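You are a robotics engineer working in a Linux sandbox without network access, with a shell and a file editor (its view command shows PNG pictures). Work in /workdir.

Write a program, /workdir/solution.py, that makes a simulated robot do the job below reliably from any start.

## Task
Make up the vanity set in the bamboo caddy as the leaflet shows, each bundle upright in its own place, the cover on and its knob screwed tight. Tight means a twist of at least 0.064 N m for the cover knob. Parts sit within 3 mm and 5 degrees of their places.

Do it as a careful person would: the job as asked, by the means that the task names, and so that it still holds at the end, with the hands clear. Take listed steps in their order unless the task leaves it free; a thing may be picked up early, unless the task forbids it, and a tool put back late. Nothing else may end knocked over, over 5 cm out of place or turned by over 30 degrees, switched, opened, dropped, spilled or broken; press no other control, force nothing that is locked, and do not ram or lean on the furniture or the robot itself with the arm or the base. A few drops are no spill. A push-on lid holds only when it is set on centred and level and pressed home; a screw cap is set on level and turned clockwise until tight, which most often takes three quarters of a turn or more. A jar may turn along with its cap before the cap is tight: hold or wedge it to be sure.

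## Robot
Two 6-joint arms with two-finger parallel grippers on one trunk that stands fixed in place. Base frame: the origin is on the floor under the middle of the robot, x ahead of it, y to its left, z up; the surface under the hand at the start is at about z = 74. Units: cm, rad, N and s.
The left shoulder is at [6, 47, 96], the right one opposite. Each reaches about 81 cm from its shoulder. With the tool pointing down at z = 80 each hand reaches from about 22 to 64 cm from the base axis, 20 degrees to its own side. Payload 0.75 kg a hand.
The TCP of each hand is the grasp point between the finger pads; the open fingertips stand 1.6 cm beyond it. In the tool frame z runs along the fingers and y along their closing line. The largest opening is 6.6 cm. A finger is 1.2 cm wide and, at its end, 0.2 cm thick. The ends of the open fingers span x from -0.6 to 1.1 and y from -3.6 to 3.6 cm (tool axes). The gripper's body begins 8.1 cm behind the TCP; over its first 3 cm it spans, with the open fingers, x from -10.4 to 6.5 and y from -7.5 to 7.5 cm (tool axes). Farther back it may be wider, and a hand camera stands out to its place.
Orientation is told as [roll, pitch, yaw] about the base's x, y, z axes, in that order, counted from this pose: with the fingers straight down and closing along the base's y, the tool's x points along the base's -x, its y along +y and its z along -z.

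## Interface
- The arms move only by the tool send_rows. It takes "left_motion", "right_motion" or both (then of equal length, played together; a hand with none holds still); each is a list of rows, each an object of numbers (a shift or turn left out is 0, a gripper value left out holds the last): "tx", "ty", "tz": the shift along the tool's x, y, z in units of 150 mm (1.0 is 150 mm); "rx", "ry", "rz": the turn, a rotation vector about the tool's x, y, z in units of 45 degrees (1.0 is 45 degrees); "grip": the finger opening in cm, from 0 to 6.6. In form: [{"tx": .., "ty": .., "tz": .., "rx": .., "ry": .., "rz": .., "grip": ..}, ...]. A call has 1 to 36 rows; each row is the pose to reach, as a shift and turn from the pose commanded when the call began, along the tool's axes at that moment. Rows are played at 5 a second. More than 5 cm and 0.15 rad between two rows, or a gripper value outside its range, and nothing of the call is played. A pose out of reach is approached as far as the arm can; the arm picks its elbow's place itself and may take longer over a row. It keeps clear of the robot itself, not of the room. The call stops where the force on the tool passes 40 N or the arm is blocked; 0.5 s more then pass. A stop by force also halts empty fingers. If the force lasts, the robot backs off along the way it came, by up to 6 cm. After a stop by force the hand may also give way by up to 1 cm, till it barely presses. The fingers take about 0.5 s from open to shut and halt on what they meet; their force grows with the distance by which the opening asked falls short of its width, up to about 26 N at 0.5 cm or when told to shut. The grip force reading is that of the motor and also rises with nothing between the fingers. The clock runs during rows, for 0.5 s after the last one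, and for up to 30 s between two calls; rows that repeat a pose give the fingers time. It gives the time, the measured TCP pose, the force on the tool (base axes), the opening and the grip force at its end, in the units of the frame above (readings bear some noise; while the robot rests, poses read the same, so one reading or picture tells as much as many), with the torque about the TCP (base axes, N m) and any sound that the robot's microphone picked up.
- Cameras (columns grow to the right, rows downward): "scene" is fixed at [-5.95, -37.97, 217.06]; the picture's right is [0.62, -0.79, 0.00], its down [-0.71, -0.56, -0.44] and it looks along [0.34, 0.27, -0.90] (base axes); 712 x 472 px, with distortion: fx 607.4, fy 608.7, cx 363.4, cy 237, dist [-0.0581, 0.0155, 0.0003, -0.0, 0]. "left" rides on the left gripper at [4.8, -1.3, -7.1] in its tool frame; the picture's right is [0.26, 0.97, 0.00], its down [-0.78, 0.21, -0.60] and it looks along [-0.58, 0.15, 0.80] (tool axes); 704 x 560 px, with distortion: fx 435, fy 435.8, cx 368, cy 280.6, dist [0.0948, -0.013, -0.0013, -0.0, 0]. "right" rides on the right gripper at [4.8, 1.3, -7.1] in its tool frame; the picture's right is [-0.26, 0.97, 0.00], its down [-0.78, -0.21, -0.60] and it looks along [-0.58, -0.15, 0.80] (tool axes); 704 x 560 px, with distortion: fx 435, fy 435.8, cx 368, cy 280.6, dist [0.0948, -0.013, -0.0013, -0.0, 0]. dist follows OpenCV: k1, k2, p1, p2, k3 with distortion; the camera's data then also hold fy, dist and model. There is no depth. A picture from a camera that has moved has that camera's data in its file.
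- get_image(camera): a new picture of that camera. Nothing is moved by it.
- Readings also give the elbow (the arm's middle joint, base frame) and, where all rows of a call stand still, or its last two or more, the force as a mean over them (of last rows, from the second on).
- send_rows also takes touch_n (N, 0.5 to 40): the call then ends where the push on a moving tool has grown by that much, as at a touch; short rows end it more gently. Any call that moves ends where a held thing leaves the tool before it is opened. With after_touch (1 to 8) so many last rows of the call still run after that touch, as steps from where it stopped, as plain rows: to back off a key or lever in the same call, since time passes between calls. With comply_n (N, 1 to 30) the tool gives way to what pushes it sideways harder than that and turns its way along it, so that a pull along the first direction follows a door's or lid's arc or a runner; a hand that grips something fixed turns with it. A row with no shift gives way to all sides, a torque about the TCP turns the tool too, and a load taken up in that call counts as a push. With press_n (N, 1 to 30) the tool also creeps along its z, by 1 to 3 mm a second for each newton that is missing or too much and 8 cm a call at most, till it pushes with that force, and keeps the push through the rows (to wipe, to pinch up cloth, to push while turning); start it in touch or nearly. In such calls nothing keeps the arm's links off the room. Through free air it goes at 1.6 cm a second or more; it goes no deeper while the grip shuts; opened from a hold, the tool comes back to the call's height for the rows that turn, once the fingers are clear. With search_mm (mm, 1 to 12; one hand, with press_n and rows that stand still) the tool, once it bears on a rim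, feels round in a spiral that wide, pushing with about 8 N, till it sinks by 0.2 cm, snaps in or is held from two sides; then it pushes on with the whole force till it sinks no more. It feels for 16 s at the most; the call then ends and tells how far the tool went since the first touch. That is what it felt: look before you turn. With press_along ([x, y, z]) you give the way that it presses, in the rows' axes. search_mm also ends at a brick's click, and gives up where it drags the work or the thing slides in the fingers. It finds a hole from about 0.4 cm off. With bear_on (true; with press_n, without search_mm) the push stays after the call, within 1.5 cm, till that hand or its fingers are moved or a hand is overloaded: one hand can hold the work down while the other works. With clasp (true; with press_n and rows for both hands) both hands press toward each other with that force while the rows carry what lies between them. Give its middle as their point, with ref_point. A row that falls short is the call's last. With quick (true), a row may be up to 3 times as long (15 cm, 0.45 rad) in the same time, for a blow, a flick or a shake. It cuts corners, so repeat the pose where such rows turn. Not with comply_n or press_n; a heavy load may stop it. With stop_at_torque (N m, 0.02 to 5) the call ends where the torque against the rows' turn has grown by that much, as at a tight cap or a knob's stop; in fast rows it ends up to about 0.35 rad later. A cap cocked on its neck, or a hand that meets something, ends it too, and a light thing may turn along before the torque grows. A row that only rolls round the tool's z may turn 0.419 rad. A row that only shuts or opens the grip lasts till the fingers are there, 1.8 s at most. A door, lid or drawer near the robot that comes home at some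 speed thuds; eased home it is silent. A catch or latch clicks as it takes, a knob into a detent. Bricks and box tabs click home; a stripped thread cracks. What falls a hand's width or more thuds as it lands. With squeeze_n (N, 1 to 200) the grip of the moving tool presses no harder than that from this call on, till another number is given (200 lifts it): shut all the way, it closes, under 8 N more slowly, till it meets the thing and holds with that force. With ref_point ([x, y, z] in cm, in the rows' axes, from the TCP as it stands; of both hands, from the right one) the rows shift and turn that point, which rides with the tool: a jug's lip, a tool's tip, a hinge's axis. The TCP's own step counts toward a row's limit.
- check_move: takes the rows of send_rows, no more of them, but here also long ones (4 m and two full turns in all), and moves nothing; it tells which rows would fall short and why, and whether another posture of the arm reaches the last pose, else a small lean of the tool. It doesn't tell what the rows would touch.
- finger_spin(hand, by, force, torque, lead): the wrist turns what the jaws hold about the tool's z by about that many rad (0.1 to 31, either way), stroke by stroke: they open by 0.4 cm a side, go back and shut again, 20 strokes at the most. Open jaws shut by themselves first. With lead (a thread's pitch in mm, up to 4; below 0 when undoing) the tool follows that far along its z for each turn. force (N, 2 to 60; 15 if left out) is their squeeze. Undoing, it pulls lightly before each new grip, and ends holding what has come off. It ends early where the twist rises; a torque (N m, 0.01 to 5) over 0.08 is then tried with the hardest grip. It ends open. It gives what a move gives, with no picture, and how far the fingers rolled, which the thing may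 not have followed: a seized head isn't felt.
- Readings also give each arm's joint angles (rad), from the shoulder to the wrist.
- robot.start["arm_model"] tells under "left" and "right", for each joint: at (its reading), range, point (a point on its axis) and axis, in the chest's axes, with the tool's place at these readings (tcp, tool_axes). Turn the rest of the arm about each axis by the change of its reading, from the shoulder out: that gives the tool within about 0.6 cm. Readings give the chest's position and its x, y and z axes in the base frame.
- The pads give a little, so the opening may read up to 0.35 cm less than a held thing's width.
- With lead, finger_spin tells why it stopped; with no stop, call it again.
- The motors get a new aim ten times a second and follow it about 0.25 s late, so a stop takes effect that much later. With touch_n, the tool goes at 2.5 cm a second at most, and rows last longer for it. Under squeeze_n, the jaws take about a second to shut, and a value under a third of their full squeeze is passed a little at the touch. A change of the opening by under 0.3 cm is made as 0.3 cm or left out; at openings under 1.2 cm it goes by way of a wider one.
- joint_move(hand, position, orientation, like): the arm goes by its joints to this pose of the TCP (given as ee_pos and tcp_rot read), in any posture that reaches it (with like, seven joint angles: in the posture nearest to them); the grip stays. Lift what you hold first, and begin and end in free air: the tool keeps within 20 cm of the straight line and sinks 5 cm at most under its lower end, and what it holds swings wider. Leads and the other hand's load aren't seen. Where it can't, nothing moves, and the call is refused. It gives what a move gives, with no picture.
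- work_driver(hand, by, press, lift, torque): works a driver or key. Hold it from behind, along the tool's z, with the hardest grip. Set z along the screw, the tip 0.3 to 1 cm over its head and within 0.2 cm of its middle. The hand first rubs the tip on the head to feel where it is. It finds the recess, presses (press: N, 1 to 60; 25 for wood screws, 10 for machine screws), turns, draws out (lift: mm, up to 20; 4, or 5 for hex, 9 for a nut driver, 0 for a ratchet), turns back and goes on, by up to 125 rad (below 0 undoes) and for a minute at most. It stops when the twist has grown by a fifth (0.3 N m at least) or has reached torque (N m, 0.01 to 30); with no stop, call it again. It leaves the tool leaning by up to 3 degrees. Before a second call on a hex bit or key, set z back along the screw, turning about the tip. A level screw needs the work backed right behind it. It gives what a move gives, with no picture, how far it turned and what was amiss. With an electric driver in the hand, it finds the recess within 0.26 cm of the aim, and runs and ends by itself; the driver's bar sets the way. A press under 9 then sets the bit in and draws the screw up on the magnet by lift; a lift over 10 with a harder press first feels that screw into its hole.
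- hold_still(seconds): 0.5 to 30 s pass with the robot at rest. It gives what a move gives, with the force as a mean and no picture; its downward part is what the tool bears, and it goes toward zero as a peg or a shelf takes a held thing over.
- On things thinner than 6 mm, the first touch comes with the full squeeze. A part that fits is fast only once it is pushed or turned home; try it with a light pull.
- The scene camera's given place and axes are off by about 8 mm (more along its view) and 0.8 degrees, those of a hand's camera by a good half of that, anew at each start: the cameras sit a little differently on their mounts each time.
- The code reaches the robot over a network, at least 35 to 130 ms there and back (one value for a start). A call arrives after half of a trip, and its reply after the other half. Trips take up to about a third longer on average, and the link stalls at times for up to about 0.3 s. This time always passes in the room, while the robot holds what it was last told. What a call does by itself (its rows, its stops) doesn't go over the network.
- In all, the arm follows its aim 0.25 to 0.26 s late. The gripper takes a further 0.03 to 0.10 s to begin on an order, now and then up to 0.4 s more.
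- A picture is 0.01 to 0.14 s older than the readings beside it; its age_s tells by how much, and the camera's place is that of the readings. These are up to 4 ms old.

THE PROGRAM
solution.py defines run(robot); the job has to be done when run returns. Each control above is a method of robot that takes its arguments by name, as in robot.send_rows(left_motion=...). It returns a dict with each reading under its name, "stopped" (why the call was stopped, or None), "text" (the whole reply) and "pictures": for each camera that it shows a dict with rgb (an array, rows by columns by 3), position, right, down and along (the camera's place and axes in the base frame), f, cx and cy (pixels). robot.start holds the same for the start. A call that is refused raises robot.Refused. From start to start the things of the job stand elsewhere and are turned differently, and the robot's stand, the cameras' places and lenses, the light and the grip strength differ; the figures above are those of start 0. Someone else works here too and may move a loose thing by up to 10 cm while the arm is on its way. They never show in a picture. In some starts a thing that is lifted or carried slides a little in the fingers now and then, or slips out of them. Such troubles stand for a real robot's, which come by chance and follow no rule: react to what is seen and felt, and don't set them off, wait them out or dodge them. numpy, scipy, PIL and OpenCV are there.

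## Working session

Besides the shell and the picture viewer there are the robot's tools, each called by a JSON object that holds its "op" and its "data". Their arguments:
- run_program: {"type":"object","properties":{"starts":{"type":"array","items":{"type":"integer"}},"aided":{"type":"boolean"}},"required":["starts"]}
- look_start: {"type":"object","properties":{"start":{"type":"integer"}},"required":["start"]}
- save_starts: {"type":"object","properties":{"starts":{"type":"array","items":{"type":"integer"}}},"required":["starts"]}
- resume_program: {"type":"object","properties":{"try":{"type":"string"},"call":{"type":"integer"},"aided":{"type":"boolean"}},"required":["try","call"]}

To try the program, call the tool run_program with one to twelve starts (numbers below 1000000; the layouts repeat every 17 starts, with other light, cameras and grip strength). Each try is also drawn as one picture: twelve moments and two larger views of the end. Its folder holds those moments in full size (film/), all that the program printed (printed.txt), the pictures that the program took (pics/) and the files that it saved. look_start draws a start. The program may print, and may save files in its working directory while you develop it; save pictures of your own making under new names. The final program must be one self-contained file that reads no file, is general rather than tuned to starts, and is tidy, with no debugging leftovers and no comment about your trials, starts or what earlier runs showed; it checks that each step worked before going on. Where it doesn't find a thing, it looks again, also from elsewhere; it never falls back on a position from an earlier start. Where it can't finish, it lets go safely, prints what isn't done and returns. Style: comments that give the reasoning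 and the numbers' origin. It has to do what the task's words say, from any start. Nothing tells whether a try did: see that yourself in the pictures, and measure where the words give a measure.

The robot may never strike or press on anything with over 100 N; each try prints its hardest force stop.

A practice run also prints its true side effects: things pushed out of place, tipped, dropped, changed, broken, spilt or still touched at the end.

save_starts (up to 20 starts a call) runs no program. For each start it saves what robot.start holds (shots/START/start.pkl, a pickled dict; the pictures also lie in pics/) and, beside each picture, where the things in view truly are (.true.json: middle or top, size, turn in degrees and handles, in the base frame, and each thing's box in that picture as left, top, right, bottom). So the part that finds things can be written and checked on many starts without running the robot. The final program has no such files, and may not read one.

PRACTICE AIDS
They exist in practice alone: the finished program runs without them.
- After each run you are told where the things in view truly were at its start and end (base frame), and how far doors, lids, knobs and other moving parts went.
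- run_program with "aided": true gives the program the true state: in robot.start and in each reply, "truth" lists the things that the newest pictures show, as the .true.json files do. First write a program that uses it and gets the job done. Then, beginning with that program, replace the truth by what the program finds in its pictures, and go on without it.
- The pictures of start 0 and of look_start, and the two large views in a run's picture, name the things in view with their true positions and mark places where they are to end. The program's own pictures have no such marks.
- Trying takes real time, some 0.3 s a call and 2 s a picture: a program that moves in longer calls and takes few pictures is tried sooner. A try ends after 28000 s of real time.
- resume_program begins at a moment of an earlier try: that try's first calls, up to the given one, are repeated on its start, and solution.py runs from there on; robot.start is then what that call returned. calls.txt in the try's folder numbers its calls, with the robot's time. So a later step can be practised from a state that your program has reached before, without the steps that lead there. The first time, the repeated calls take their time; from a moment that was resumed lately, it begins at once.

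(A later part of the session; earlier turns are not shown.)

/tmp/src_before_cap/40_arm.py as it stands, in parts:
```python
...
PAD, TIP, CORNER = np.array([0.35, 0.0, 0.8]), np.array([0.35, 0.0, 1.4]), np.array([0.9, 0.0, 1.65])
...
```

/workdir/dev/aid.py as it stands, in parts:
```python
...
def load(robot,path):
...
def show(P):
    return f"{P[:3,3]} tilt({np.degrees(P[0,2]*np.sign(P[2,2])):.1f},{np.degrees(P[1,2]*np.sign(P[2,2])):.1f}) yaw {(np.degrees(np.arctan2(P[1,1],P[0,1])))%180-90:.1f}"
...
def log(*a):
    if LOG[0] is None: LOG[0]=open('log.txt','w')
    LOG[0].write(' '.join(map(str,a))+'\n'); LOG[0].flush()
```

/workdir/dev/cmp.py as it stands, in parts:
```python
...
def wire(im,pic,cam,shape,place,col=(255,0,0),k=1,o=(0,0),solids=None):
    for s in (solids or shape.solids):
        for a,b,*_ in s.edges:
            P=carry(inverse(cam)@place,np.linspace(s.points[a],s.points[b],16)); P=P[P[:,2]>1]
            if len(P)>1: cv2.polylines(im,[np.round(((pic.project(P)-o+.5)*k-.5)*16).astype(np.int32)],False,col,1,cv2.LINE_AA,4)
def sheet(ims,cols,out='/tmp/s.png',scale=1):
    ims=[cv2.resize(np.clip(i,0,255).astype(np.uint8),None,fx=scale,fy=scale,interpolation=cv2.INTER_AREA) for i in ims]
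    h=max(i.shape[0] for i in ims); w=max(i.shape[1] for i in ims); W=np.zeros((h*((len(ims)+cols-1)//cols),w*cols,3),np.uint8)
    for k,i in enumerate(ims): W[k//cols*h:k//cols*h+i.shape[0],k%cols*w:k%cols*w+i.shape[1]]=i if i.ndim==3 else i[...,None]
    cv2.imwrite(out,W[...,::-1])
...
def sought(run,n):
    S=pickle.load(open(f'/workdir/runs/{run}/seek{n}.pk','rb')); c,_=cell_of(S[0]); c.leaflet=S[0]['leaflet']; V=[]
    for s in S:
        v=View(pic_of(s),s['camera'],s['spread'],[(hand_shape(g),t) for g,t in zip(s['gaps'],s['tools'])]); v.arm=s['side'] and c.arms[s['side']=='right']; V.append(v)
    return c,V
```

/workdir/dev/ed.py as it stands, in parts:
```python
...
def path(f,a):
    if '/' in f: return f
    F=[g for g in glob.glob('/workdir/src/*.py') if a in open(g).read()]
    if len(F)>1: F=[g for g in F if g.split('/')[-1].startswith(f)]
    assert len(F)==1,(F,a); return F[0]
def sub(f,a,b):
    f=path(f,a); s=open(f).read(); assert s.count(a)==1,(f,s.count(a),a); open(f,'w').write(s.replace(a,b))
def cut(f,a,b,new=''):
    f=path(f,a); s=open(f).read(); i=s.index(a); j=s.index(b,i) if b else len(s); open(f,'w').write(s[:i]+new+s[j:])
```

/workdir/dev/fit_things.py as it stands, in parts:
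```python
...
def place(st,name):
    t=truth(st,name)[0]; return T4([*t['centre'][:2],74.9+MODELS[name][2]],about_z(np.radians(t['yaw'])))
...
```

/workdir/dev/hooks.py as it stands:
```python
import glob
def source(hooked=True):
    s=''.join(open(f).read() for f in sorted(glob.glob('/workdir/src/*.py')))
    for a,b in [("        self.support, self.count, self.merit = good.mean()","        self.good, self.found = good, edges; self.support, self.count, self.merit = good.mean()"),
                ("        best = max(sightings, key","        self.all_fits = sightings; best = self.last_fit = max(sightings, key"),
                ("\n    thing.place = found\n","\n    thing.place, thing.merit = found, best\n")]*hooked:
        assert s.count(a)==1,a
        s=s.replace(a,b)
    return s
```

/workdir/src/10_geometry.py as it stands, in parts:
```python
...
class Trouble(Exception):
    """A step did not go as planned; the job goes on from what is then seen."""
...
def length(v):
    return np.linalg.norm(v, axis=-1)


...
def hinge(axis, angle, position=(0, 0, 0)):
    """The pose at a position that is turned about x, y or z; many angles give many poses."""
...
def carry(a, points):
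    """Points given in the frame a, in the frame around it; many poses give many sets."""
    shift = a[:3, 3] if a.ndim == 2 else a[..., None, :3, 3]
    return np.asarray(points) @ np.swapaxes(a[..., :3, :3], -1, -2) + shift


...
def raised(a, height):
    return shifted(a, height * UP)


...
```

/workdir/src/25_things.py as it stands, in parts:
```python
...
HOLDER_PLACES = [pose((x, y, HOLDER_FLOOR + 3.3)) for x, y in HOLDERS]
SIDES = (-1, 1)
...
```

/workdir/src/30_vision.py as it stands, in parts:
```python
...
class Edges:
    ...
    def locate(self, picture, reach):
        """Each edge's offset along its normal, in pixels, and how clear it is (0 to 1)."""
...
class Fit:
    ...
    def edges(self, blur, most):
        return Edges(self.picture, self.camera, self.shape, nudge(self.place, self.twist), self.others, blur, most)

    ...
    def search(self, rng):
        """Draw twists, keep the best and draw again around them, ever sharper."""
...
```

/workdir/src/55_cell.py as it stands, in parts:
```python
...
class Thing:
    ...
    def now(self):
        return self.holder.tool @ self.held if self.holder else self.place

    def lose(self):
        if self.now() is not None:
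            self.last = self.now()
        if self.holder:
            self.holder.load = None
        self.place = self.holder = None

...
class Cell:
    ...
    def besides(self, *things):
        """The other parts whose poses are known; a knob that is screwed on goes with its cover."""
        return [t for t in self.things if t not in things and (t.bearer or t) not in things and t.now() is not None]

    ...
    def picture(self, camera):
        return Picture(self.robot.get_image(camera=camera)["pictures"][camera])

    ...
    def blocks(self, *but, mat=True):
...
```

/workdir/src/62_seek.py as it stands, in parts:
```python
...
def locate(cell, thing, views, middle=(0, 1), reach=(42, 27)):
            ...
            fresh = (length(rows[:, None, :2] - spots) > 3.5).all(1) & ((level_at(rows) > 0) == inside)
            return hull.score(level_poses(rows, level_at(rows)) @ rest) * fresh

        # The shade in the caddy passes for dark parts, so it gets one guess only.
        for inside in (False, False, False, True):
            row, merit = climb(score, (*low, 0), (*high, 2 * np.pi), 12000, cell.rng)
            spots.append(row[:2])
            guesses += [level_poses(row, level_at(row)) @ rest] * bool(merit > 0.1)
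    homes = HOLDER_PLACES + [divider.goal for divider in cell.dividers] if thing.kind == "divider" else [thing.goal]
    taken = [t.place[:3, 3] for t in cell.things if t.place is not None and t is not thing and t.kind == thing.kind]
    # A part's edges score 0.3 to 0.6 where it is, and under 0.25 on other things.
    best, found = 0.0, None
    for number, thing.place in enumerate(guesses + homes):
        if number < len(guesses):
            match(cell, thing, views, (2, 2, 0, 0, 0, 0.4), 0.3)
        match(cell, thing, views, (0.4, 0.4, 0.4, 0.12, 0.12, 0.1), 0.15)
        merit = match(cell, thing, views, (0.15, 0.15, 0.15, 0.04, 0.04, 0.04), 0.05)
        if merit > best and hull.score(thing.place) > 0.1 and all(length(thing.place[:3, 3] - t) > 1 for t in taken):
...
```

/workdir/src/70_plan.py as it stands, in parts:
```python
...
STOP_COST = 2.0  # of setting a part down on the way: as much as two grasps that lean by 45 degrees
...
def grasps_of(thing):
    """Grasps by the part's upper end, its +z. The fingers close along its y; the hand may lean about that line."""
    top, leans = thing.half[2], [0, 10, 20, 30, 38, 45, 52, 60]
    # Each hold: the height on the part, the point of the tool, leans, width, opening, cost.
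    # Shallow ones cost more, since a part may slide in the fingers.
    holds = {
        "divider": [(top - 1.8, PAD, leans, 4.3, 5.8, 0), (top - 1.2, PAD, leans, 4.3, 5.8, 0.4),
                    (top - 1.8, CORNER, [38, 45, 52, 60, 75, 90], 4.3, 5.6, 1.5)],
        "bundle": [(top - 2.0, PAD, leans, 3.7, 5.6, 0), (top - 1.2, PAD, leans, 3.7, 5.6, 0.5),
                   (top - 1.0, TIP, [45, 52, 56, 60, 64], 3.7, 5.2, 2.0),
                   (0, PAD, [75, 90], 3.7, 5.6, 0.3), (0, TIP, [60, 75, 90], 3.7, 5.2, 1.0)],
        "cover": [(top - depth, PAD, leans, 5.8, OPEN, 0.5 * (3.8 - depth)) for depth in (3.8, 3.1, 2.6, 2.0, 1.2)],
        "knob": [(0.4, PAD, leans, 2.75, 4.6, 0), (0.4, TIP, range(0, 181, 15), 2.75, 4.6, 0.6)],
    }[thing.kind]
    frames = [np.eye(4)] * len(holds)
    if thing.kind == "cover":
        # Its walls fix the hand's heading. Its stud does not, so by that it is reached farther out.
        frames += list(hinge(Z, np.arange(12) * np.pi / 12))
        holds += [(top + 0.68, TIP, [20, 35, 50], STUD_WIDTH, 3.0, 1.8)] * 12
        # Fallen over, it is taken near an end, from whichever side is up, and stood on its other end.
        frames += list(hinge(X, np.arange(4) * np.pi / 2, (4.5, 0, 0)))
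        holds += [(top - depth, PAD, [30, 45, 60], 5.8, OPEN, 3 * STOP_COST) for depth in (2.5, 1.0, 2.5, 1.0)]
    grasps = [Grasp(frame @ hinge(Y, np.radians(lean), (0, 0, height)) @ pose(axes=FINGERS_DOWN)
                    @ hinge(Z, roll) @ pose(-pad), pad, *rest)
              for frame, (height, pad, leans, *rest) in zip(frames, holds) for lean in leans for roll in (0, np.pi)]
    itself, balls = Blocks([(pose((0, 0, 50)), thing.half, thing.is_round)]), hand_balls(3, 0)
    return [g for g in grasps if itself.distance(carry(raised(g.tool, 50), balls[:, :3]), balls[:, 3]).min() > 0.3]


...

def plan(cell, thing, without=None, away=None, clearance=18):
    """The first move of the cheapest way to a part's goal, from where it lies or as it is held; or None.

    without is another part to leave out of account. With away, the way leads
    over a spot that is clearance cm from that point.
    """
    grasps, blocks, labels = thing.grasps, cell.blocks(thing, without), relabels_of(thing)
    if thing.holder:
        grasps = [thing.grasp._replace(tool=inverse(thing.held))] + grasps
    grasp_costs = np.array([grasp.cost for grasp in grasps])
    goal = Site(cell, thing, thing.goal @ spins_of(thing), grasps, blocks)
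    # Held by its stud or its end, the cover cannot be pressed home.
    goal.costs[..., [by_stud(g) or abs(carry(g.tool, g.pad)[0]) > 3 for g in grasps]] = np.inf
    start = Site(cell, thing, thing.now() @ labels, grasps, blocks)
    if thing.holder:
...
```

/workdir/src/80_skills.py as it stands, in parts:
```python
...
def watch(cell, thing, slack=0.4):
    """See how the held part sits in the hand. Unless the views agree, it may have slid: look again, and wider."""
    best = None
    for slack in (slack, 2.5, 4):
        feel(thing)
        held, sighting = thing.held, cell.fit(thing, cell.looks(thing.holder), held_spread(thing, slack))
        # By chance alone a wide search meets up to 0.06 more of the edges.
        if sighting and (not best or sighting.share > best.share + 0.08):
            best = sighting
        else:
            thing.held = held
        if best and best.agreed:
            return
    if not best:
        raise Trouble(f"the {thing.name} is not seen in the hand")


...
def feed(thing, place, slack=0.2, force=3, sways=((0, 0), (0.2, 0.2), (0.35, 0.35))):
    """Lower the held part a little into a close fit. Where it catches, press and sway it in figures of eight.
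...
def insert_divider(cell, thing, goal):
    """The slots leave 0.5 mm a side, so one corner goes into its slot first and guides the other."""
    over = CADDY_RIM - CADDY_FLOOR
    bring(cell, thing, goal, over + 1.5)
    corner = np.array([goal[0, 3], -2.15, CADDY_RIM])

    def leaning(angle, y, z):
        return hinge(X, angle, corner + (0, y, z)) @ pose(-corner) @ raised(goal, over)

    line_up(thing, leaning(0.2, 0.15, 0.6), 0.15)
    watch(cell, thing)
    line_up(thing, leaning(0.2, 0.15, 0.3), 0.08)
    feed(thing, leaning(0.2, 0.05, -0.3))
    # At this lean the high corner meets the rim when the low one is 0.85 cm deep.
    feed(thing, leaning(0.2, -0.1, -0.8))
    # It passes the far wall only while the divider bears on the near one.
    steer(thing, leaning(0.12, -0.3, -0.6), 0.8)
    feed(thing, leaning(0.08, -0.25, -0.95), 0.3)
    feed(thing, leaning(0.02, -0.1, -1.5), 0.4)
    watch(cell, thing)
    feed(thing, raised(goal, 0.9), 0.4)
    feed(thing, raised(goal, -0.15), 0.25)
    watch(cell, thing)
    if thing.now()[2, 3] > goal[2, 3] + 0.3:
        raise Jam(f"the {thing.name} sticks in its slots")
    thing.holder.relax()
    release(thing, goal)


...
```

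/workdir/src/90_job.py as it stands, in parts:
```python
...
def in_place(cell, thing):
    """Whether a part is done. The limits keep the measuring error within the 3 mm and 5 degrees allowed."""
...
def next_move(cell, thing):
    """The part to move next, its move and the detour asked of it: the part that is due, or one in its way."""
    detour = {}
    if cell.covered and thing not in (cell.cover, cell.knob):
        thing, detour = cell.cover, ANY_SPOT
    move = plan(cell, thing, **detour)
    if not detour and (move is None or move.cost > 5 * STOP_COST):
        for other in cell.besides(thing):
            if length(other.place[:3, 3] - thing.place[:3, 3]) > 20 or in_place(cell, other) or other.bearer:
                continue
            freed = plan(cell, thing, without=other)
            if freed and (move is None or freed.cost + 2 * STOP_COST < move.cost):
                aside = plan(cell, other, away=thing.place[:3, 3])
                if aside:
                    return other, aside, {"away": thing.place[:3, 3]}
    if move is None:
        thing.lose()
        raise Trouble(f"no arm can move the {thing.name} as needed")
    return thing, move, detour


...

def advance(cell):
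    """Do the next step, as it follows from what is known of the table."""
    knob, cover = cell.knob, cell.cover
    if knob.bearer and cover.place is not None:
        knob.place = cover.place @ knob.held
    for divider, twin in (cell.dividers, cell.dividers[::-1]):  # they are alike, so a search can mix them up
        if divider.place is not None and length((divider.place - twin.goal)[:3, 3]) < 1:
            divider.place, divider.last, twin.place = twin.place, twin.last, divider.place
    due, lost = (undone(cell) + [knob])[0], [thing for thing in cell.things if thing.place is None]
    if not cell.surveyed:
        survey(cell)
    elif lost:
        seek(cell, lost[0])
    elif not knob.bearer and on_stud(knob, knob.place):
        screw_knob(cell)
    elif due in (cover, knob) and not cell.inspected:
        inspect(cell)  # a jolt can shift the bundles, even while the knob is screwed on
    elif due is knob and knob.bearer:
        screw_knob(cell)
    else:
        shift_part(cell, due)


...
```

```bash
cd /workdir && grep -n "right divider" runs/051_start170028/log.txt | head -20; awk '/== insert_divider right/{f=1} f{print; n++} n>60{exit}' runs/051_start170028/log.txt | cut -c1-200
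```

```text
22:== locate right divider #34 t80
85:== plan right divider #80 t180
87:== take right divider #80 t180
98:== plan right divider #90 t199
100:== put right divider #90 t199
101:== insert_divider right divider #90 t199
138:== plan right divider #130 t254
140:== take right divider #130 t254
144:!! the right divider is not where it was
149:== seek right divider #135 t267
155:== locate right divider #145 t288
174:== locate right divider #178 t368
176:!! the right divider is not found
179:== seek right divider #178 t368
184:== locate right divider #187 t384
203:== locate right divider #221 t461
205:!! the right divider is not found
208:== seek right divider #221 t461
213:== locate right divider #230 t479
232:== locate right divider #262 t556
== insert_divider right divider #90 t199
     #91 r n12 q2 0.94 lag[-3  4 -7 -4  9 -1] F[-5. -6. -0.] M0.0 gap 4.22 [ 2.36 -0.18  8.75] tilt(-0.2,0.1) yaw 0.2 
     #92 l n16 q2 2.04 lag[ -2  -6  16  20   3 -20] F[-0.  4. -1.] M0.04 gap 6.60 [ -9.33 -16.24  21.38] 
v010 #94 right ok0 B0.8 T74/0.66 B0.8 T114/0.40 d0.18/2 [ 2.53 -0.14  8.69] tilt(-0.9,-1.3) yaw -0.6 | true [ 2.5  -0.13  8.7 ] tilt 1 yaw 0
v011 #96 right ok2 B0.8 T113/0.65 B0.8 T75/0.52 d0.31/6 [2.74 0.06 8.63] tilt(-4.3,-6.0) yaw -0.1 | true [ 2.5  -0.13  8.7 ] tilt 1 yaw 0
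     #97 r n10 q2 1.17 lag[ -8  27 -12  -9   6   5] F[ 5.  5. -1.] M-0.03 gap 4.22 [ 2.66 -0.44  8.17] tilt(-0.2,-11.5) yaw 0.0 
     #98 r n3 q2 1.17 lag[-7 27  0 -8  4  5] F[ 1.  2. -2.] M-0.04 gap 4.22 [ 2.53 -0.55  8.24] tilt(-0.1,-11.5) yaw 0.1 
v012 #100 right ok2 B0.8 T114/0.72 B0.7 T74/0.45 d0.03/0 [ 2.53 -0.53  8.28] tilt(-0.2,-11.4) yaw 0.4 | true [ 2.37 -0.72  8.4 ] tilt 8 yaw 1
     #101 r n3 q2 1.18 lag[ -7  -2 -14  -6   4   2] F[0. 0. 1.] M0.01 gap 4.22 [ 2.43 -0.44  8.1 ] tilt(0.2,-11.7) yaw 0.0 
     #102 r n3 q2 1.18 lag[-7 -2 -9 -6  0 -5] F[1. 0. 0.] M0.07 gap 4.22 [ 2.55 -0.57  7.92] tilt(-0.0,-11.4) yaw 0.0 
     #103 r n4 q2 1.19 lag[ -7  -3 -13  -9   3   7] F[1. 1. 0.] M-0.04 gap 4.22 [ 2.47 -0.56  7.48] tilt(0.1,-11.7) yaw -0.1 
     #104 r n4 q2 1.20 lag[ -7  -6 -18  -8   2   9] F[1. 1. 6.] M-0.04 gap 4.22 [ 2.29 -0.56  7.36] tilt(0.4,-12.0) yaw -0.3 
     #105 r n3 q2 1.21 lag[ -3  -2 -25   4  -3   2] F[4. 4. 7.] M-0.08 gap 4.22 [ 2.59 -0.51  7.27] tilt(0.2,-12.3) yaw -0.3 
     #106 r n14 q2 1.22 lag[ -8  -6 -21   1   7  -1] F[ 0. -1.  5.] M0.01 gap 4.22 [ 2.99 -0.5   7.18] tilt(-0.4,-12.4) yaw -0.1 
     #107 r n14 q2 1.21 lag[ -5  -3 -22  -4  -4   5] F[3. 2. 6.] M0.03 gap 4.24 [ 2.8  -0.42  6.98] tilt(-1.0,-12.8) yaw -0.1 
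     #108 r n10 q2 1.12 lag[ 7 -7 12 -6 -7  3] F[-5. -6.  1.] M-0.03 gap 4.22 [ 2.5  -0.84  6.95] tilt(0.1,-7.1) yaw 0.0 
     #109 r n9 q2 1.05 lag[ 6 -4 -4 -3  8  5] F[-6. -6.  3.] M-0.01 gap 4.22 [ 2.37 -0.59  6.84] tilt(0.2,-4.5) yaw -0.0 
     #110 r n3 q2 1.05 lag[  2  -5 -21   5   3   1] F[-1.  0.  6.] M-0.04 gap 4.22 [ 2.6  -0.54  6.71] tilt(-0.4,-4.8) yaw 0.4 
     #111 r n10 q2 0.95 lag[ 9 -8 -9 -2  9  2] F[-6. -4.  6.] M0.01 gap 4.22 [ 2.1  -0.27  6.6 ] tilt(0.6,-1.3) yaw -0.0 
     #112 r n3 q2 0.96 lag[  1   0 -25   2   6   7] F[2. 1. 5.] M-0.03 gap 4.28 [ 2.76 -0.11  6.2 ] tilt(-0.5,-1.5) yaw 0.1 
v013 #114 right MISS0 B0.7 T56/0.34 B0.6 T118/0.01 d0.26/6 [ 2.76 -0.11  6.19] tilt(-0.5,-1.5) yaw 0.1 | true [ 2.29 -0.32  7.  ] tilt 18 yaw -2
v014 #116 right ok2 B0.7 T112/0.32 B0.6 T77/0.32 d0.92/17 [ 2.22 -0.07  6.93] tilt(16.1,0.7) yaw 0.2 | true [ 2.29 -0.32  7.  ] tilt 18 yaw -2
v015 #118 right ok2 B0.8 T110/0.35 B0.7 T78/0.35 d0.09/3 [ 2.21 -0.15  6.95] tilt(16.1,3.2) yaw 0.3 | true [ 2.29 -0.32  7.  ] tilt 18 yaw -2
     #119 r n32 q2 0.45 lag[  4  14 -55   7  29  -2] F[-6. -6.  6.] M0.05 gap 4.32 [ 1.58 -0.39  5.69] tilt(1.0,-0.2) yaw 0.7 
     #120 r n3 q2 0.53 lag[ -2  20 -37  -2  16   8] F[4. 2. 4.] M0.06 gap 4.32 [ 2.91 -0.1   4.63] tilt(-0.2,0.4) yaw 0.3 
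     #121 r n7 q2 0.48 lag[ -1  22 -41  -3  29  -4] F[-7. -8.  1.] M0.04 gap 4.24 [ 2.18 -0.23  3.68] tilt(-0.1,0.1) yaw 0.5 
WALK #121 cad2 z77.0 cover (78.3, 0)
v016 #123 right MISS0 B0.6 T20/0.00 B0.2 T59/0.03 d0.00/0 [ 2.18 -0.23  3.68] tilt(-0.1,0.1) yaw 0.5 | true [2.42 0.27 5.4 ] tilt 40 yaw -2
v017 #125 right ok2 B0.6 T109/0.48 B0.2 T42/0.05 d0.68/25 [ 1.53 -0.39  3.74] tilt(23.9,2.4) yaw 1.6 | true [2.42 0.27 5.4 ] tilt 40 yaw -2
v018 #127 right ok0 B0.6 T40/0.05 B0.3 T108/0.48 d0.02/0 [ 1.52 -0.39  3.72] tilt(24.0,2.4) yaw 1.7 | true [2.42 0.27 5.4 ] tilt 40 yaw -2
     #128 r n1 q2 0.46 lag[  0  25 -45  -5  31  -1] F[-6. -8.  1.] M0.08 gap 4.24 [ 1.5  -0.39  4.12] tilt(23.8,2.4) yaw 1.7 
WALK #128 cad1 z77.0 cover (78.3, 0)
     #129 r n3 q2 0.48 lag[ -1  25 -25  -3   8  -1] F[ 1.  1. -0.] M0.0 gap 5.84 [ 2.06 -0.32  5.05] 
!! the right arm does not reach
== recover  #129 t252
     #130 r n3 q2 0.48 lag[ -1  25 -25  -2  12  -1] F[-2. -3. -1.] M-0.05 gap 6.60 [ 2.11 -0.4   5.05] 
== advance  #130 t254
== plan right divider #130 t254
  -> left 0.8 w4.3 20d 20d goal
== take right divider #130 t254
     #131 r n22 q2 2.11 lag[-3 -1 -1 12 -6 -3] F[2. 1. 0.] M-0.03 gap 6.60 [ 43.3  -17.94  27.29] 
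     #132 l n13 q2 1.22 lag[-5 -3  3 11  6 -8] F[-4.  5. -1.] M0.06 gap 5.80 [-1.16 -0.25 13.08] 
v019 #133 right MISS0 B0.9 T88/0.05 d0.00/0 [ 1.5  -0.39  3.9 ] tilt(0.0,0.0) yaw -0.0 | true [4.71 0.05 2.9 ] tilt 130 yaw 180
!! the right divider is not where it was
== recover  #133 t262
     #134 l n3 q2 1.21 lag[-5 -3  1  7  6 -6] F[-5.  4.  0.] M0.03 gap 6.60 [-1.03 -0.29 13.2 ] 
     #135 l n13 q2 1.19 lag[-5 20 11  1 -3  7] F[-1.  0. -2.] M-0.02 gap 6.60 [-3.49 -0.3  20.  ] 
== advance  #135 t267
== seek right divider #135 t267
     #136 l n21 q2 2.10 lag[  3   0  -2 -15  -5  19] F[ 3. -1.  1.] M-0.04 gap 6.60 [-40.72 -13.09  27.21] 
     #138 l n15 q2 1.75 lag[  7 -10  14   3   5  -4] F[-2.  3. -1.] M0.04 gap 6.60 [ -9.87 -10.61  22.31] 
     #140 l n11 q2 1.03 lag[ 0 -4  6  8  3  3] F[-2.  5. -2.] M-0.05 gap 6.60 [-0.93 -9.21 22.48] 
     #142 l n27 q2 1.25 lag[-6 -4 -8 -2  2  2] F[ 2. -0.  1.] M-0.07 gap 6.60 [-7.79  6.01 16.56] 
     #144 l n11 q2 1.97 lag[ 5 11 -7  0  3 -3] F[ 4. -2. -2.] M0.0 gap 6.60 [-6.9  -3.42 17.86] 
== locate right divider #145 t288
  -> 0.00 LOST
     #146 l n23 q2 2.11 lag[  3  -6   4 -13 -11   5] F[ 3. -0.  3.] M0.04 gap 6.60 [-40.8  -13.17  27.08] 
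     #148 l n16 q2 1.94 lag[  2  -7  14   7   6 -10] F[-2.  3. -1.] M0.07 gap 6.60 [-12.47 -12.46  22.14] 
     #150 l n11 q2 1.33 lag[-5 -9 14 -2 -3 -2] F[-4.  3. -3.] M0.02 gap 6.60 [-15.64  -3.99  25.56] 
     #152 l n20 q2 1.17 lag[-4 -2  5 -5  1  7] F[-4.  0.  0.] M-0.04 gap 4.00 [-27.52   0.19  21.29] 
     #154 l n12 q2 1.86 lag[ 3 12 -9  3  4 -4] F[ 4. -1. -0.] M-0.06 gap 6.60 [-15.73  -7.28  17.38] 
```

```bash
cd /workdir && export OMP_NUM_THREADS=1 OPENBLAS_NUM_THREADS=1 && cat dev/ed.py && cat > dev/t8.py <<'E'
import sys; sys.path.insert(0,'/workdir/dev')
from cmp import *
class R: start=pickle.load(open('/workdir/shots/8/start.pkl','rb'))
c=load(R,'051_start170008/at34')
for a in c.arms: a.q=a.park
def desc(m):
    if m is None: return 'NONE'
    return f'{m.arm.side} {m.cost:.1f} w{m.grasp.width} '+' '.join(f"{np.degrees(np.arccos(-P[2,2])):.0f}{'u' if P[2,0]>0 else 'd'}" for P in (m.start@m.grasp.tool,m.end@m.grasp.tool))+(' goal' if m.final else ' stop '+show(m.end))
L,Rr=c.dividers
print('left@21',desc(plan(c,L)))
L.place,Rr.place=Rr.place,L.place
print('left@15',desc(plan(c,L)))
L.place=L.goal
print('right@21',desc(plan(c,Rr)))
E
python3 dev/t8.py; grep -h -A1 "== plan .*divider" runs/05[01]*/log.txt | grep -e '->' | sort | uniq -c | sort -rn | head -50
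```

```text
import glob
def path(f,a):
    if '/' in f: return f
    F=[g for g in glob.glob('/workdir/src/*.py') if a in open(g).read()]
    if len(F)>1: F=[g for g in F if g.split('/')[-1].startswith(f)]
    assert len(F)==1,(F,a); return F[0]
def sub(f,a,b):
    f=path(f,a); s=open(f).read(); assert s.count(a)==1,(f,s.count(a),a); open(f,'w').write(s.replace(a,b))
def cut(f,a,b,new=''):
    f=path(f,a); s=open(f).read(); i=s.index(a); j=s.index(b,i) if b else len(s); open(f,'w').write(s[:i]+new+s[j:])
     24   -> NONE
      6   -> right 0.8 w4.3 20u 20u goal
      5   -> right 1.4 w4.3 30u 30u goal
      4   -> right 0.6 w4.3 19u 20u goal
      3   -> right 1.5 w4.3 30u 30u goal
      3   -> right 1.3 w4.3 30u 30u goal
      3   -> right 1.2 w4.3 20u 20u goal
      3   -> right 0.9 w4.3 30u 30u goal
      3   -> right 0.5 w4.3 10d 10d goal
      2   -> right 2.0 w4.3 30u 30u goal
      2   -> right 1.9 w4.3 38u 38u goal
      2   -> right 1.6 w4.3 30u 30u goal
      2   -> right 1.2 w4.3 38u 38u goal
      2   -> right 1.1 w4.3 30u 30u goal
      2   -> right 1.0 w4.3 30u 30u goal
      2   -> right 1.0 w4.3 19u 20u goal
      2   -> right 0.8 w4.3 30u 30u goal
      2   -> right 0.6 w4.3 20u 20u goal
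      2   -> right 0.5 w4.3 9u 10u goal
      2   -> right 0.4 w4.3 10d 10d goal
      2   -> right 0.2 w4.3 1d 0d goal
      2   -> right 0.2 w4.3 0d 0d goal
      2   -> left 2.6 w4.3 38u 38u goal
      2   -> left 1.1 w4.3 37u 38u goal
      1   -> right 4.2 w4.3 39d 52u goal
      1   -> right 3.1 w4.3 45u 45u goal
      1   -> right 3.0 w4.3 45u 45u goal
      1   -> right 2.9 w4.3 37d 53u goal
      1   -> right 2.8 w4.3 38u 38u goal
      1   -> right 2.7 w4.3 45u 45u goal
      1   -> right 2.4 w4.3 38u 38u goal
      1   -> right 2.2 w4.3 38u 38u goal
      1   -> right 2.0 w4.3 45u 45u goal
      1   -> right 2.0 w4.3 38u 38u goal
      1   -> right 1.9 w4.3 45u 45u goal
      1   -> right 1.9 w4.3 30u 30u goal
      1   -> right 1.7 w4.3 45u 45u goal
      1   -> right 1.7 w4.3 38u 38u goal
      1   -> right 1.4 w4.3 29u 30u goal
      1   -> right 1.4 w4.3 20u 20u goal
      1   -> right 1.3 w4.3 38u 38u goal
      1   -> right 1.2 w4.3 30u 30u goal
      1   -> right 1.0 w4.3 29u 30u goal
      1   -> right 1.0 w4.3 20u 20u goal
      1   -> right 0.9 w4.3 20u 20u goal
      1   -> right 0.9 w4.3 19u 20u goal
      1   -> right 0.8 w4.3 20d 20d goal
      1   -> right 0.7 w4.3 20u 20u goal
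      1   -> right 0.7 w4.3 10d 10d goal
      1   -> right 0.6 w4.3 20d 20d goalTraceback (most recent call last):
  File "/workdir/dev/t8.py", line 10, in <module>
    print('left@21',desc(plan(c,L)))
                         ~~~~^^^^^
  File "src", line 1929, in plan
ValueError: matmul: Input operand 0 does not have enough dimensions (has 0, gufunc core with signature (n?,k),(k,m?)->(n?,m?) requires 1)
```

```bash
cd /workdir && cat > dev/slot.py <<'E'
import re,glob,sys
import numpy as np
rows=[]
for f in sorted(glob.glob('runs/04[0-9]*/log.txt')+glob.glob('runs/05*/log.txt')):
    on=False; last=None
    for l in open(f):
        if l.startswith('== '): on='insert_divider' in l
        if on and l[0]=='v':
            m=re.search(r'\[([^\]]*)\] tilt\(([^,]*),([^)]*)\).*true \[(.*)\] tilt (\d+)',l)
            if m: last=(np.array(m[1].split(),float),float(m[2]),float(m[3]),np.array(m[4].split(),float),int(m[5]),l[:4])
        elif last is not None:
            if last[0][2]<7.2: rows.append((f,)+last)
            last=None
dx=np.array([abs(abs(r[1][0])-2.5) for r in rows]); tx=np.array([abs(r[2]) for r in rows])
print(len(rows),np.percentile(dx,[50,90,97]),np.percentile(tx,[50,90,97]))
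for r,d,t in zip(rows,dx,tx):
    if d>0.17 or t>2.7: print(*r)
E
python3 dev/slot.py
```

```text
171 [0.05 0.13 0.21] [0.5  1.9  3.06]
runs/044_start82/log.txt [-2.49  0.03  5.85] 3.1 -3.1 [-2.31 -0.08  5.8 ] 1 v005
runs/044_start97/log.txt [-2.29  0.05  5.95] 3.2 -1.0 [-2.3   0.02  6.  ] 4 v005
runs/050_start170012/log.txt [-2.27  0.05  3.83] -1.3 -0.6 [-2.4   0.03  4.  ] 0 v006
runs/050_start170013/log.txt [ 2.56 -0.04  5.96] 3.6 -2.6 [ 2.61 -0.16  6.  ] 4 v014
runs/050_start170019/log.txt [-2.28  0.09  3.83] -1.2 -1.1 [-2.41  0.05  3.9 ] 1 v006
runs/050_start170026/log.txt [-2.28  0.04  3.94] -0.6 -1.1 [-2.4  -0.04  4.  ] 2 v006
runs/051_start170028/log.txt [-2.6  -0.22  6.03] 3.4 -0.4 [-2.41 -0.17  6.  ] 3 v005
runs/051_start170028/log.txt [ 2.21 -0.15  6.95] 16.1 3.2 [ 2.29 -0.32  7.  ] 18 v015
runs/051_start170028/log.txt [ 1.52 -0.39  3.72] 24.0 2.4 [2.42 0.27 5.4 ] 40 v018
runs/051_start170029/log.txt [-2.29  0.    3.87] -0.3 -1.6 [-2.31 -0.08  3.9 ] 1 v006
```

```bash
cd /workdir && export OMP_NUM_THREADS=1 OPENBLAS_NUM_THREADS=1 && sed -i 's/^L,Rr=c.dividers/L,Rr=c.dividers; L.place=L.last/' dev/t8.py && python3 dev/t8.py; grep -n "def level_at" -A14 src/*.py; grep -n "class Hull" -A50 src/35_search.py
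```

```text
left@21 NONE
left@15 left 2.6 w4.3 38u 38u goal
right@21 right 3.2 w4.3 38u 38u goal
src/35_search.py:88:def level_at(points):
src/35_search.py-89-    """The height of the caddy's floor, the mat or the table under points."""
src/35_search.py-90-    inside = (np.abs(points[..., :2]) < (7.4, 2.2)).all(-1)
src/35_search.py-91-    return np.where((np.abs(points[..., :2] - BOARD_MIDDLE) < BOARD_HALF).all(-1), CADDY_FLOOR * inside, TABLE_TOP)
src/35_search.py-92-
src/35_search.py-93-
src/35_search.py-94-class Cues:
src/35_search.py-95-    """A small copy of a view: where it shows a thing's colours instead of the known scenery's."""
src/35_search.py-96-
src/35_search.py-97-    def __init__(self, view, scenery, shape):
src/35_search.py-98-        picture = view.picture
src/35_search.py-99-        self.view, self.step = view, 3 if view.arm else 2
src/35_search.py-100-        pixels = picture.grid(self.step)
src/35_search.py-101-        colour = np.log(sample(cv2.blur(picture.smooth, (self.step, self.step)), pixels) + 3)
src/35_search.py-102-        rays = picture.rays(pixels).reshape(-1, 3) @ view.camera[:3, :3].T
149:class Hull:
150-    """For each cell of the space over the table, the share of views that show a thing's colours there."""
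151-
152-    CELL = 0.6
153-
154-    def __init__(self, thing, cues, low, high):
155-        self.low = np.array(low, float)
156-        grid = np.stack(np.meshgrid(*(np.arange(a, b, self.CELL, dtype=np.float32) for a, b in zip(low, high)),
157-                                    indexing="ij"), -1)
158-        votes, voters = np.sum([c.at(grid.reshape(-1, 3)) for c in cues], 0)
159-        self.share = np.pad((votes / (voters + 0.7)).reshape(grid.shape[:3]), 1, "edge")
160-        self.share[:, :, [0, -1]] = 0
161-        skin = thing.skin()
162-        skin = skin[np.random.default_rng(0).permutation(len(skin))[:48]]
163-        self.inner, self.outer = skin * (1 - 0.45 / np.maximum(thing.half, 0.6)), skin * (1 + 0.9 / thing.half)
164-
165-    def score(self, places):
166-        """How much more the thing's colours show just inside it than just outside."""
167-        shares = []
168-        for points in (self.inner, self.outer):
169-            index = np.rint((carry(places, points) - self.low) / self.CELL + 1).astype(int)
170-            index = np.clip(index, 0, np.array(self.share.shape) - 1)
171-            shares.append(self.share[tuple(np.moveaxis(index, -1, 0))].mean(-1))
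172-        return shares[0] - shares[1]
```

```bash
cd /workdir && export OMP_NUM_THREADS=1 OPENBLAS_NUM_THREADS=1 && mkdir -p dev/bak/v051 && cp src/* dev/bak/v051/ && python3 - <<'E'
import sys; sys.path.insert(0,'dev')
from ed import *
cut('90','    for divider, twin in (cell.dividers','    due, lost =','    name_dividers(cell)\n')
sub('90','def advance(cell):','''def name_dividers(cell):
    """They are alike: one in a slot goes by that slot's name, and of two loose ones the nearer comes first."""
    left, right = cell.dividers

    def rank(place):
        if place is None:
            return 1000
        return 2000 if length((place - right.goal)[:3, 3]) < 1 else length((place - left.goal)[:3, 3])

    if rank(right.place) < rank(left.place):
        left.place, left.last, right.place, right.last = right.place, right.last, left.place, left.last


def advance(cell):''')
cut('90','        for other in cell.besides(thing):\n            if length','    if move is None:\n        thing.lose()','''        spot = thing.place[:3, 3]
        near = [other for other in cell.besides(thing)
                if length(other.place[:3, 3] - spot) < 20 and not (in_place(cell, other) or other.bearer)]
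        for others in [[other] for other in near] + [near] * (move is None):
            freed = plan(cell, thing, without=others)
            if freed and (move is None or freed.cost + 2 * STOP_COST < move.cost):
                for other in sorted(others, key=lambda other: length(other.place[:3, 3] - spot)):
                    aside = plan(cell, other, away=spot)
                    if aside:
                        return other, aside, {"away": spot}
''')
sub('70','def plan(cell, thing, without=None,','def plan(cell, thing, without=(),')
sub('70','without is another part to leave out of account.','without lists other parts to leave out of account.')
sub('70','cell.blocks(thing, without)','cell.blocks(thing, *without)')
sub('80','''@ raised(goal, over)

''','''@ raised(goal, over)

    def check_lean():
        """In both slots it can lean by 4 degrees at most."""
        watch(cell, thing)
        if abs(thing.now()[0, 2]) > np.radians(7):
            raise Trouble(f"the {thing.name} has missed its slots")

''')
sub('80','''    feed(thing, leaning(0.02, -0.1, -1.5), 0.4)
    watch(cell, thing)
''','''    feed(thing, leaning(0.02, -0.1, -1.5), 0.4)
    check_lean()
''')
sub('80','''    feed(thing, raised(goal, -0.15), 0.25)
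    watch(cell, thing)
''','''    feed(thing, raised(goal, -0.15), 0.25)
    check_lean()
''')
sub('80','''        # By chance alone a wide search meets up to 0.06 more of the edges.
        if sighting and (not best or sighting.share > best.share + 0.08):''','''        # By chance alone a wide search meets up to 0.1 more of the edges.
        if sighting and (not best or sighting.share > best.share + 0.12):''')
E
cat > dev/t9.py <<'E'
import sys; sys.path.insert(0,'/workdir/dev')
from cmp import *
c,V=sought('051_start170028',145)
P=hinge(Y,np.radians(50),(4.71,0.05,2.9))
ims=[]
for v in V[1:5]:
    im=v.picture.rgb.astype(np.uint8).copy(); wire(im,v.picture,v.camera,c.dividers[1].shape,P); ims.append(im)
sheet(ims,2)
E
python3 dev/t9.py
```

```text
(no output)
```

View /tmp/s.png

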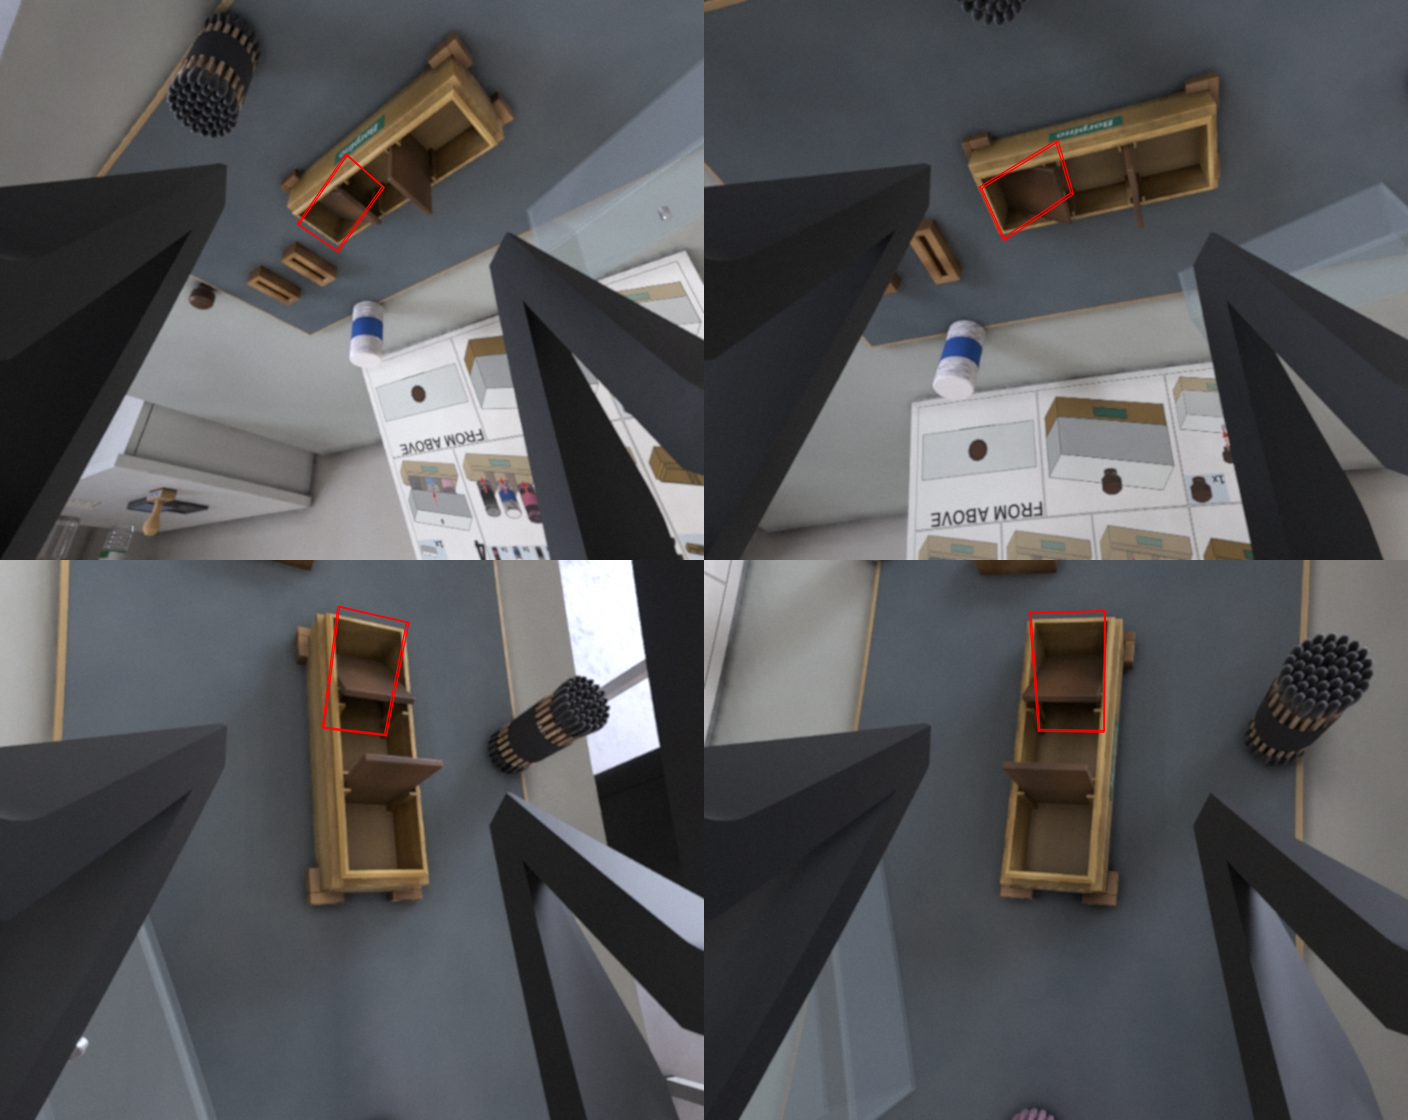

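```bash
cd /workdir && export OMP_NUM_THREADS=1 OPENBLAS_NUM_THREADS=1 && grep -n "^PAD\|^TIP\|^CORNER" -B1 src/*.py && python3 - <<'E'
import sys; sys.path.insert(0,'dev')
from ed import *
sub('62','''    homes = HOLDER_PLACES + [divider.goal for divider in cell.dividers] if thing.kind == "divider" else [thing.goal]
''','''    homes = [thing.goal]
    if thing.kind == "divider":
        homes = HOLDER_PLACES + [divider.goal for divider in cell.dividers]
        # It is too long to lie in a third of the caddy, and leans across it by 50 degrees.
        guesses += [hinge(Y, side * np.radians(50), (x + side / 2, 0, 2.9)) for x in (-5.2, 0, 5.2) for side in SIDES]
''')
sub('70','''                    (top - 1.8, CORNER, [38, 45, 52, 60, 75, 90], 4.3, 5.6, 1.5)],''','''                    (top - 1.8, CORNER, [38, 45, 52, 60, 75, 90], 4.3, 5.6, 1.5),
                    (top - 0.6, TIP, range(0, 91, 15), 4.3, 5.6, 4 * STOP_COST)],''')
E
cat > dev/t9.py <<'E'
import sys,time; sys.path.insert(0,'/workdir/dev')
from cmp import *
def desc(m):
    if m is None: return 'NONE'
    return f'{m.arm.side} {m.cost:.1f} w{m.grasp.width} {carry(m.grasp.tool,m.grasp.pad)} '+' '.join(f"{np.degrees(np.arccos(-P[2,2])):.0f}{'u' if P[2,0]>0 else 'd'}" for P in (m.start@m.grasp.tool,m.end@m.grasp.tool))+(' goal' if m.final else ' stop '+show(m.end))
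for n in (145,178,187):
    c,V=sought('051_start170028',n); t=c.dividers[1]; t0=time.time()
    r=locate(c,t,V,*([(2,0),(16,16)] if n!=178 else [])); print(n,r,getattr(t,'merit',None),r and show(t.place),time.time()-t0)
    if r: P=t.place
class R: start=pickle.load(open('/workdir/shots/11/start.pkl','rb'))
c=load(R,'051_start170028/at135')
for a in c.arms: a.q=a.park
t=c.dividers[1]
for P in [P]+[hinge(Y, side * np.radians(50), (x + side / 2, 0, 2.9)) for x in (-5.2, 0, 5.2) for side in SIDES]:
    t.place=P; print(show(P),desc(plan(c,t)))
E
python3 dev/t9.py
```

```text
src/40_arm.py-17-# The fingers' inner faces fall back from their tips, so they bear on their last centimetres.
src/40_arm.py:18:PAD, TIP, CORNER = np.array([0.35, 0.0, 0.8]), np.array([0.35, 0.0, 1.4]), np.array([0.9, 0.0, 1.65])
145 True 0.4059075202639647 [-4.52  0.22  2.2 ] tilt(-47.9,-3.8) yaw 1.2 2.606879949569702
178 True 0.31166925373094806 [0.04 0.13 2.31] tilt(38.1,-4.4) yaw -1.5 5.132117748260498
187 True 0.4062747437492071 [ 4.56 -0.12  2.25] tilt(46.8,2.6) yaw 0.5 1.5757606029510498
[ 4.56 -0.12  2.25] tilt(46.8,2.6) yaw 0.5 NONE
[-5.7  0.   2.9] tilt(-43.9,0.0) yaw 0.0 left 9.5 w4.3 [0.  0.  2.7] 5d 45u goal
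[-4.7  0.   2.9] tilt(43.9,0.0) yaw 0.0 NONE
[-0.5  0.   2.9] tilt(-43.9,0.0) yaw 0.0 NONE
[0.5 0.  2.9] tilt(43.9,0.0) yaw 0.0 right 9.8 w4.3 [0.  0.  2.7] 20u 30d goal
[4.7 0.  2.9] tilt(-43.9,0.0) yaw 0.0 left 9.7 w4.3 [0.  0.  2.7] 20d 30u goal
[5.7 0.  2.9] tilt(43.9,0.0) yaw 0.0 right 9.6 w4.3 [0.  0.  2.7] 20d 30u goal
```

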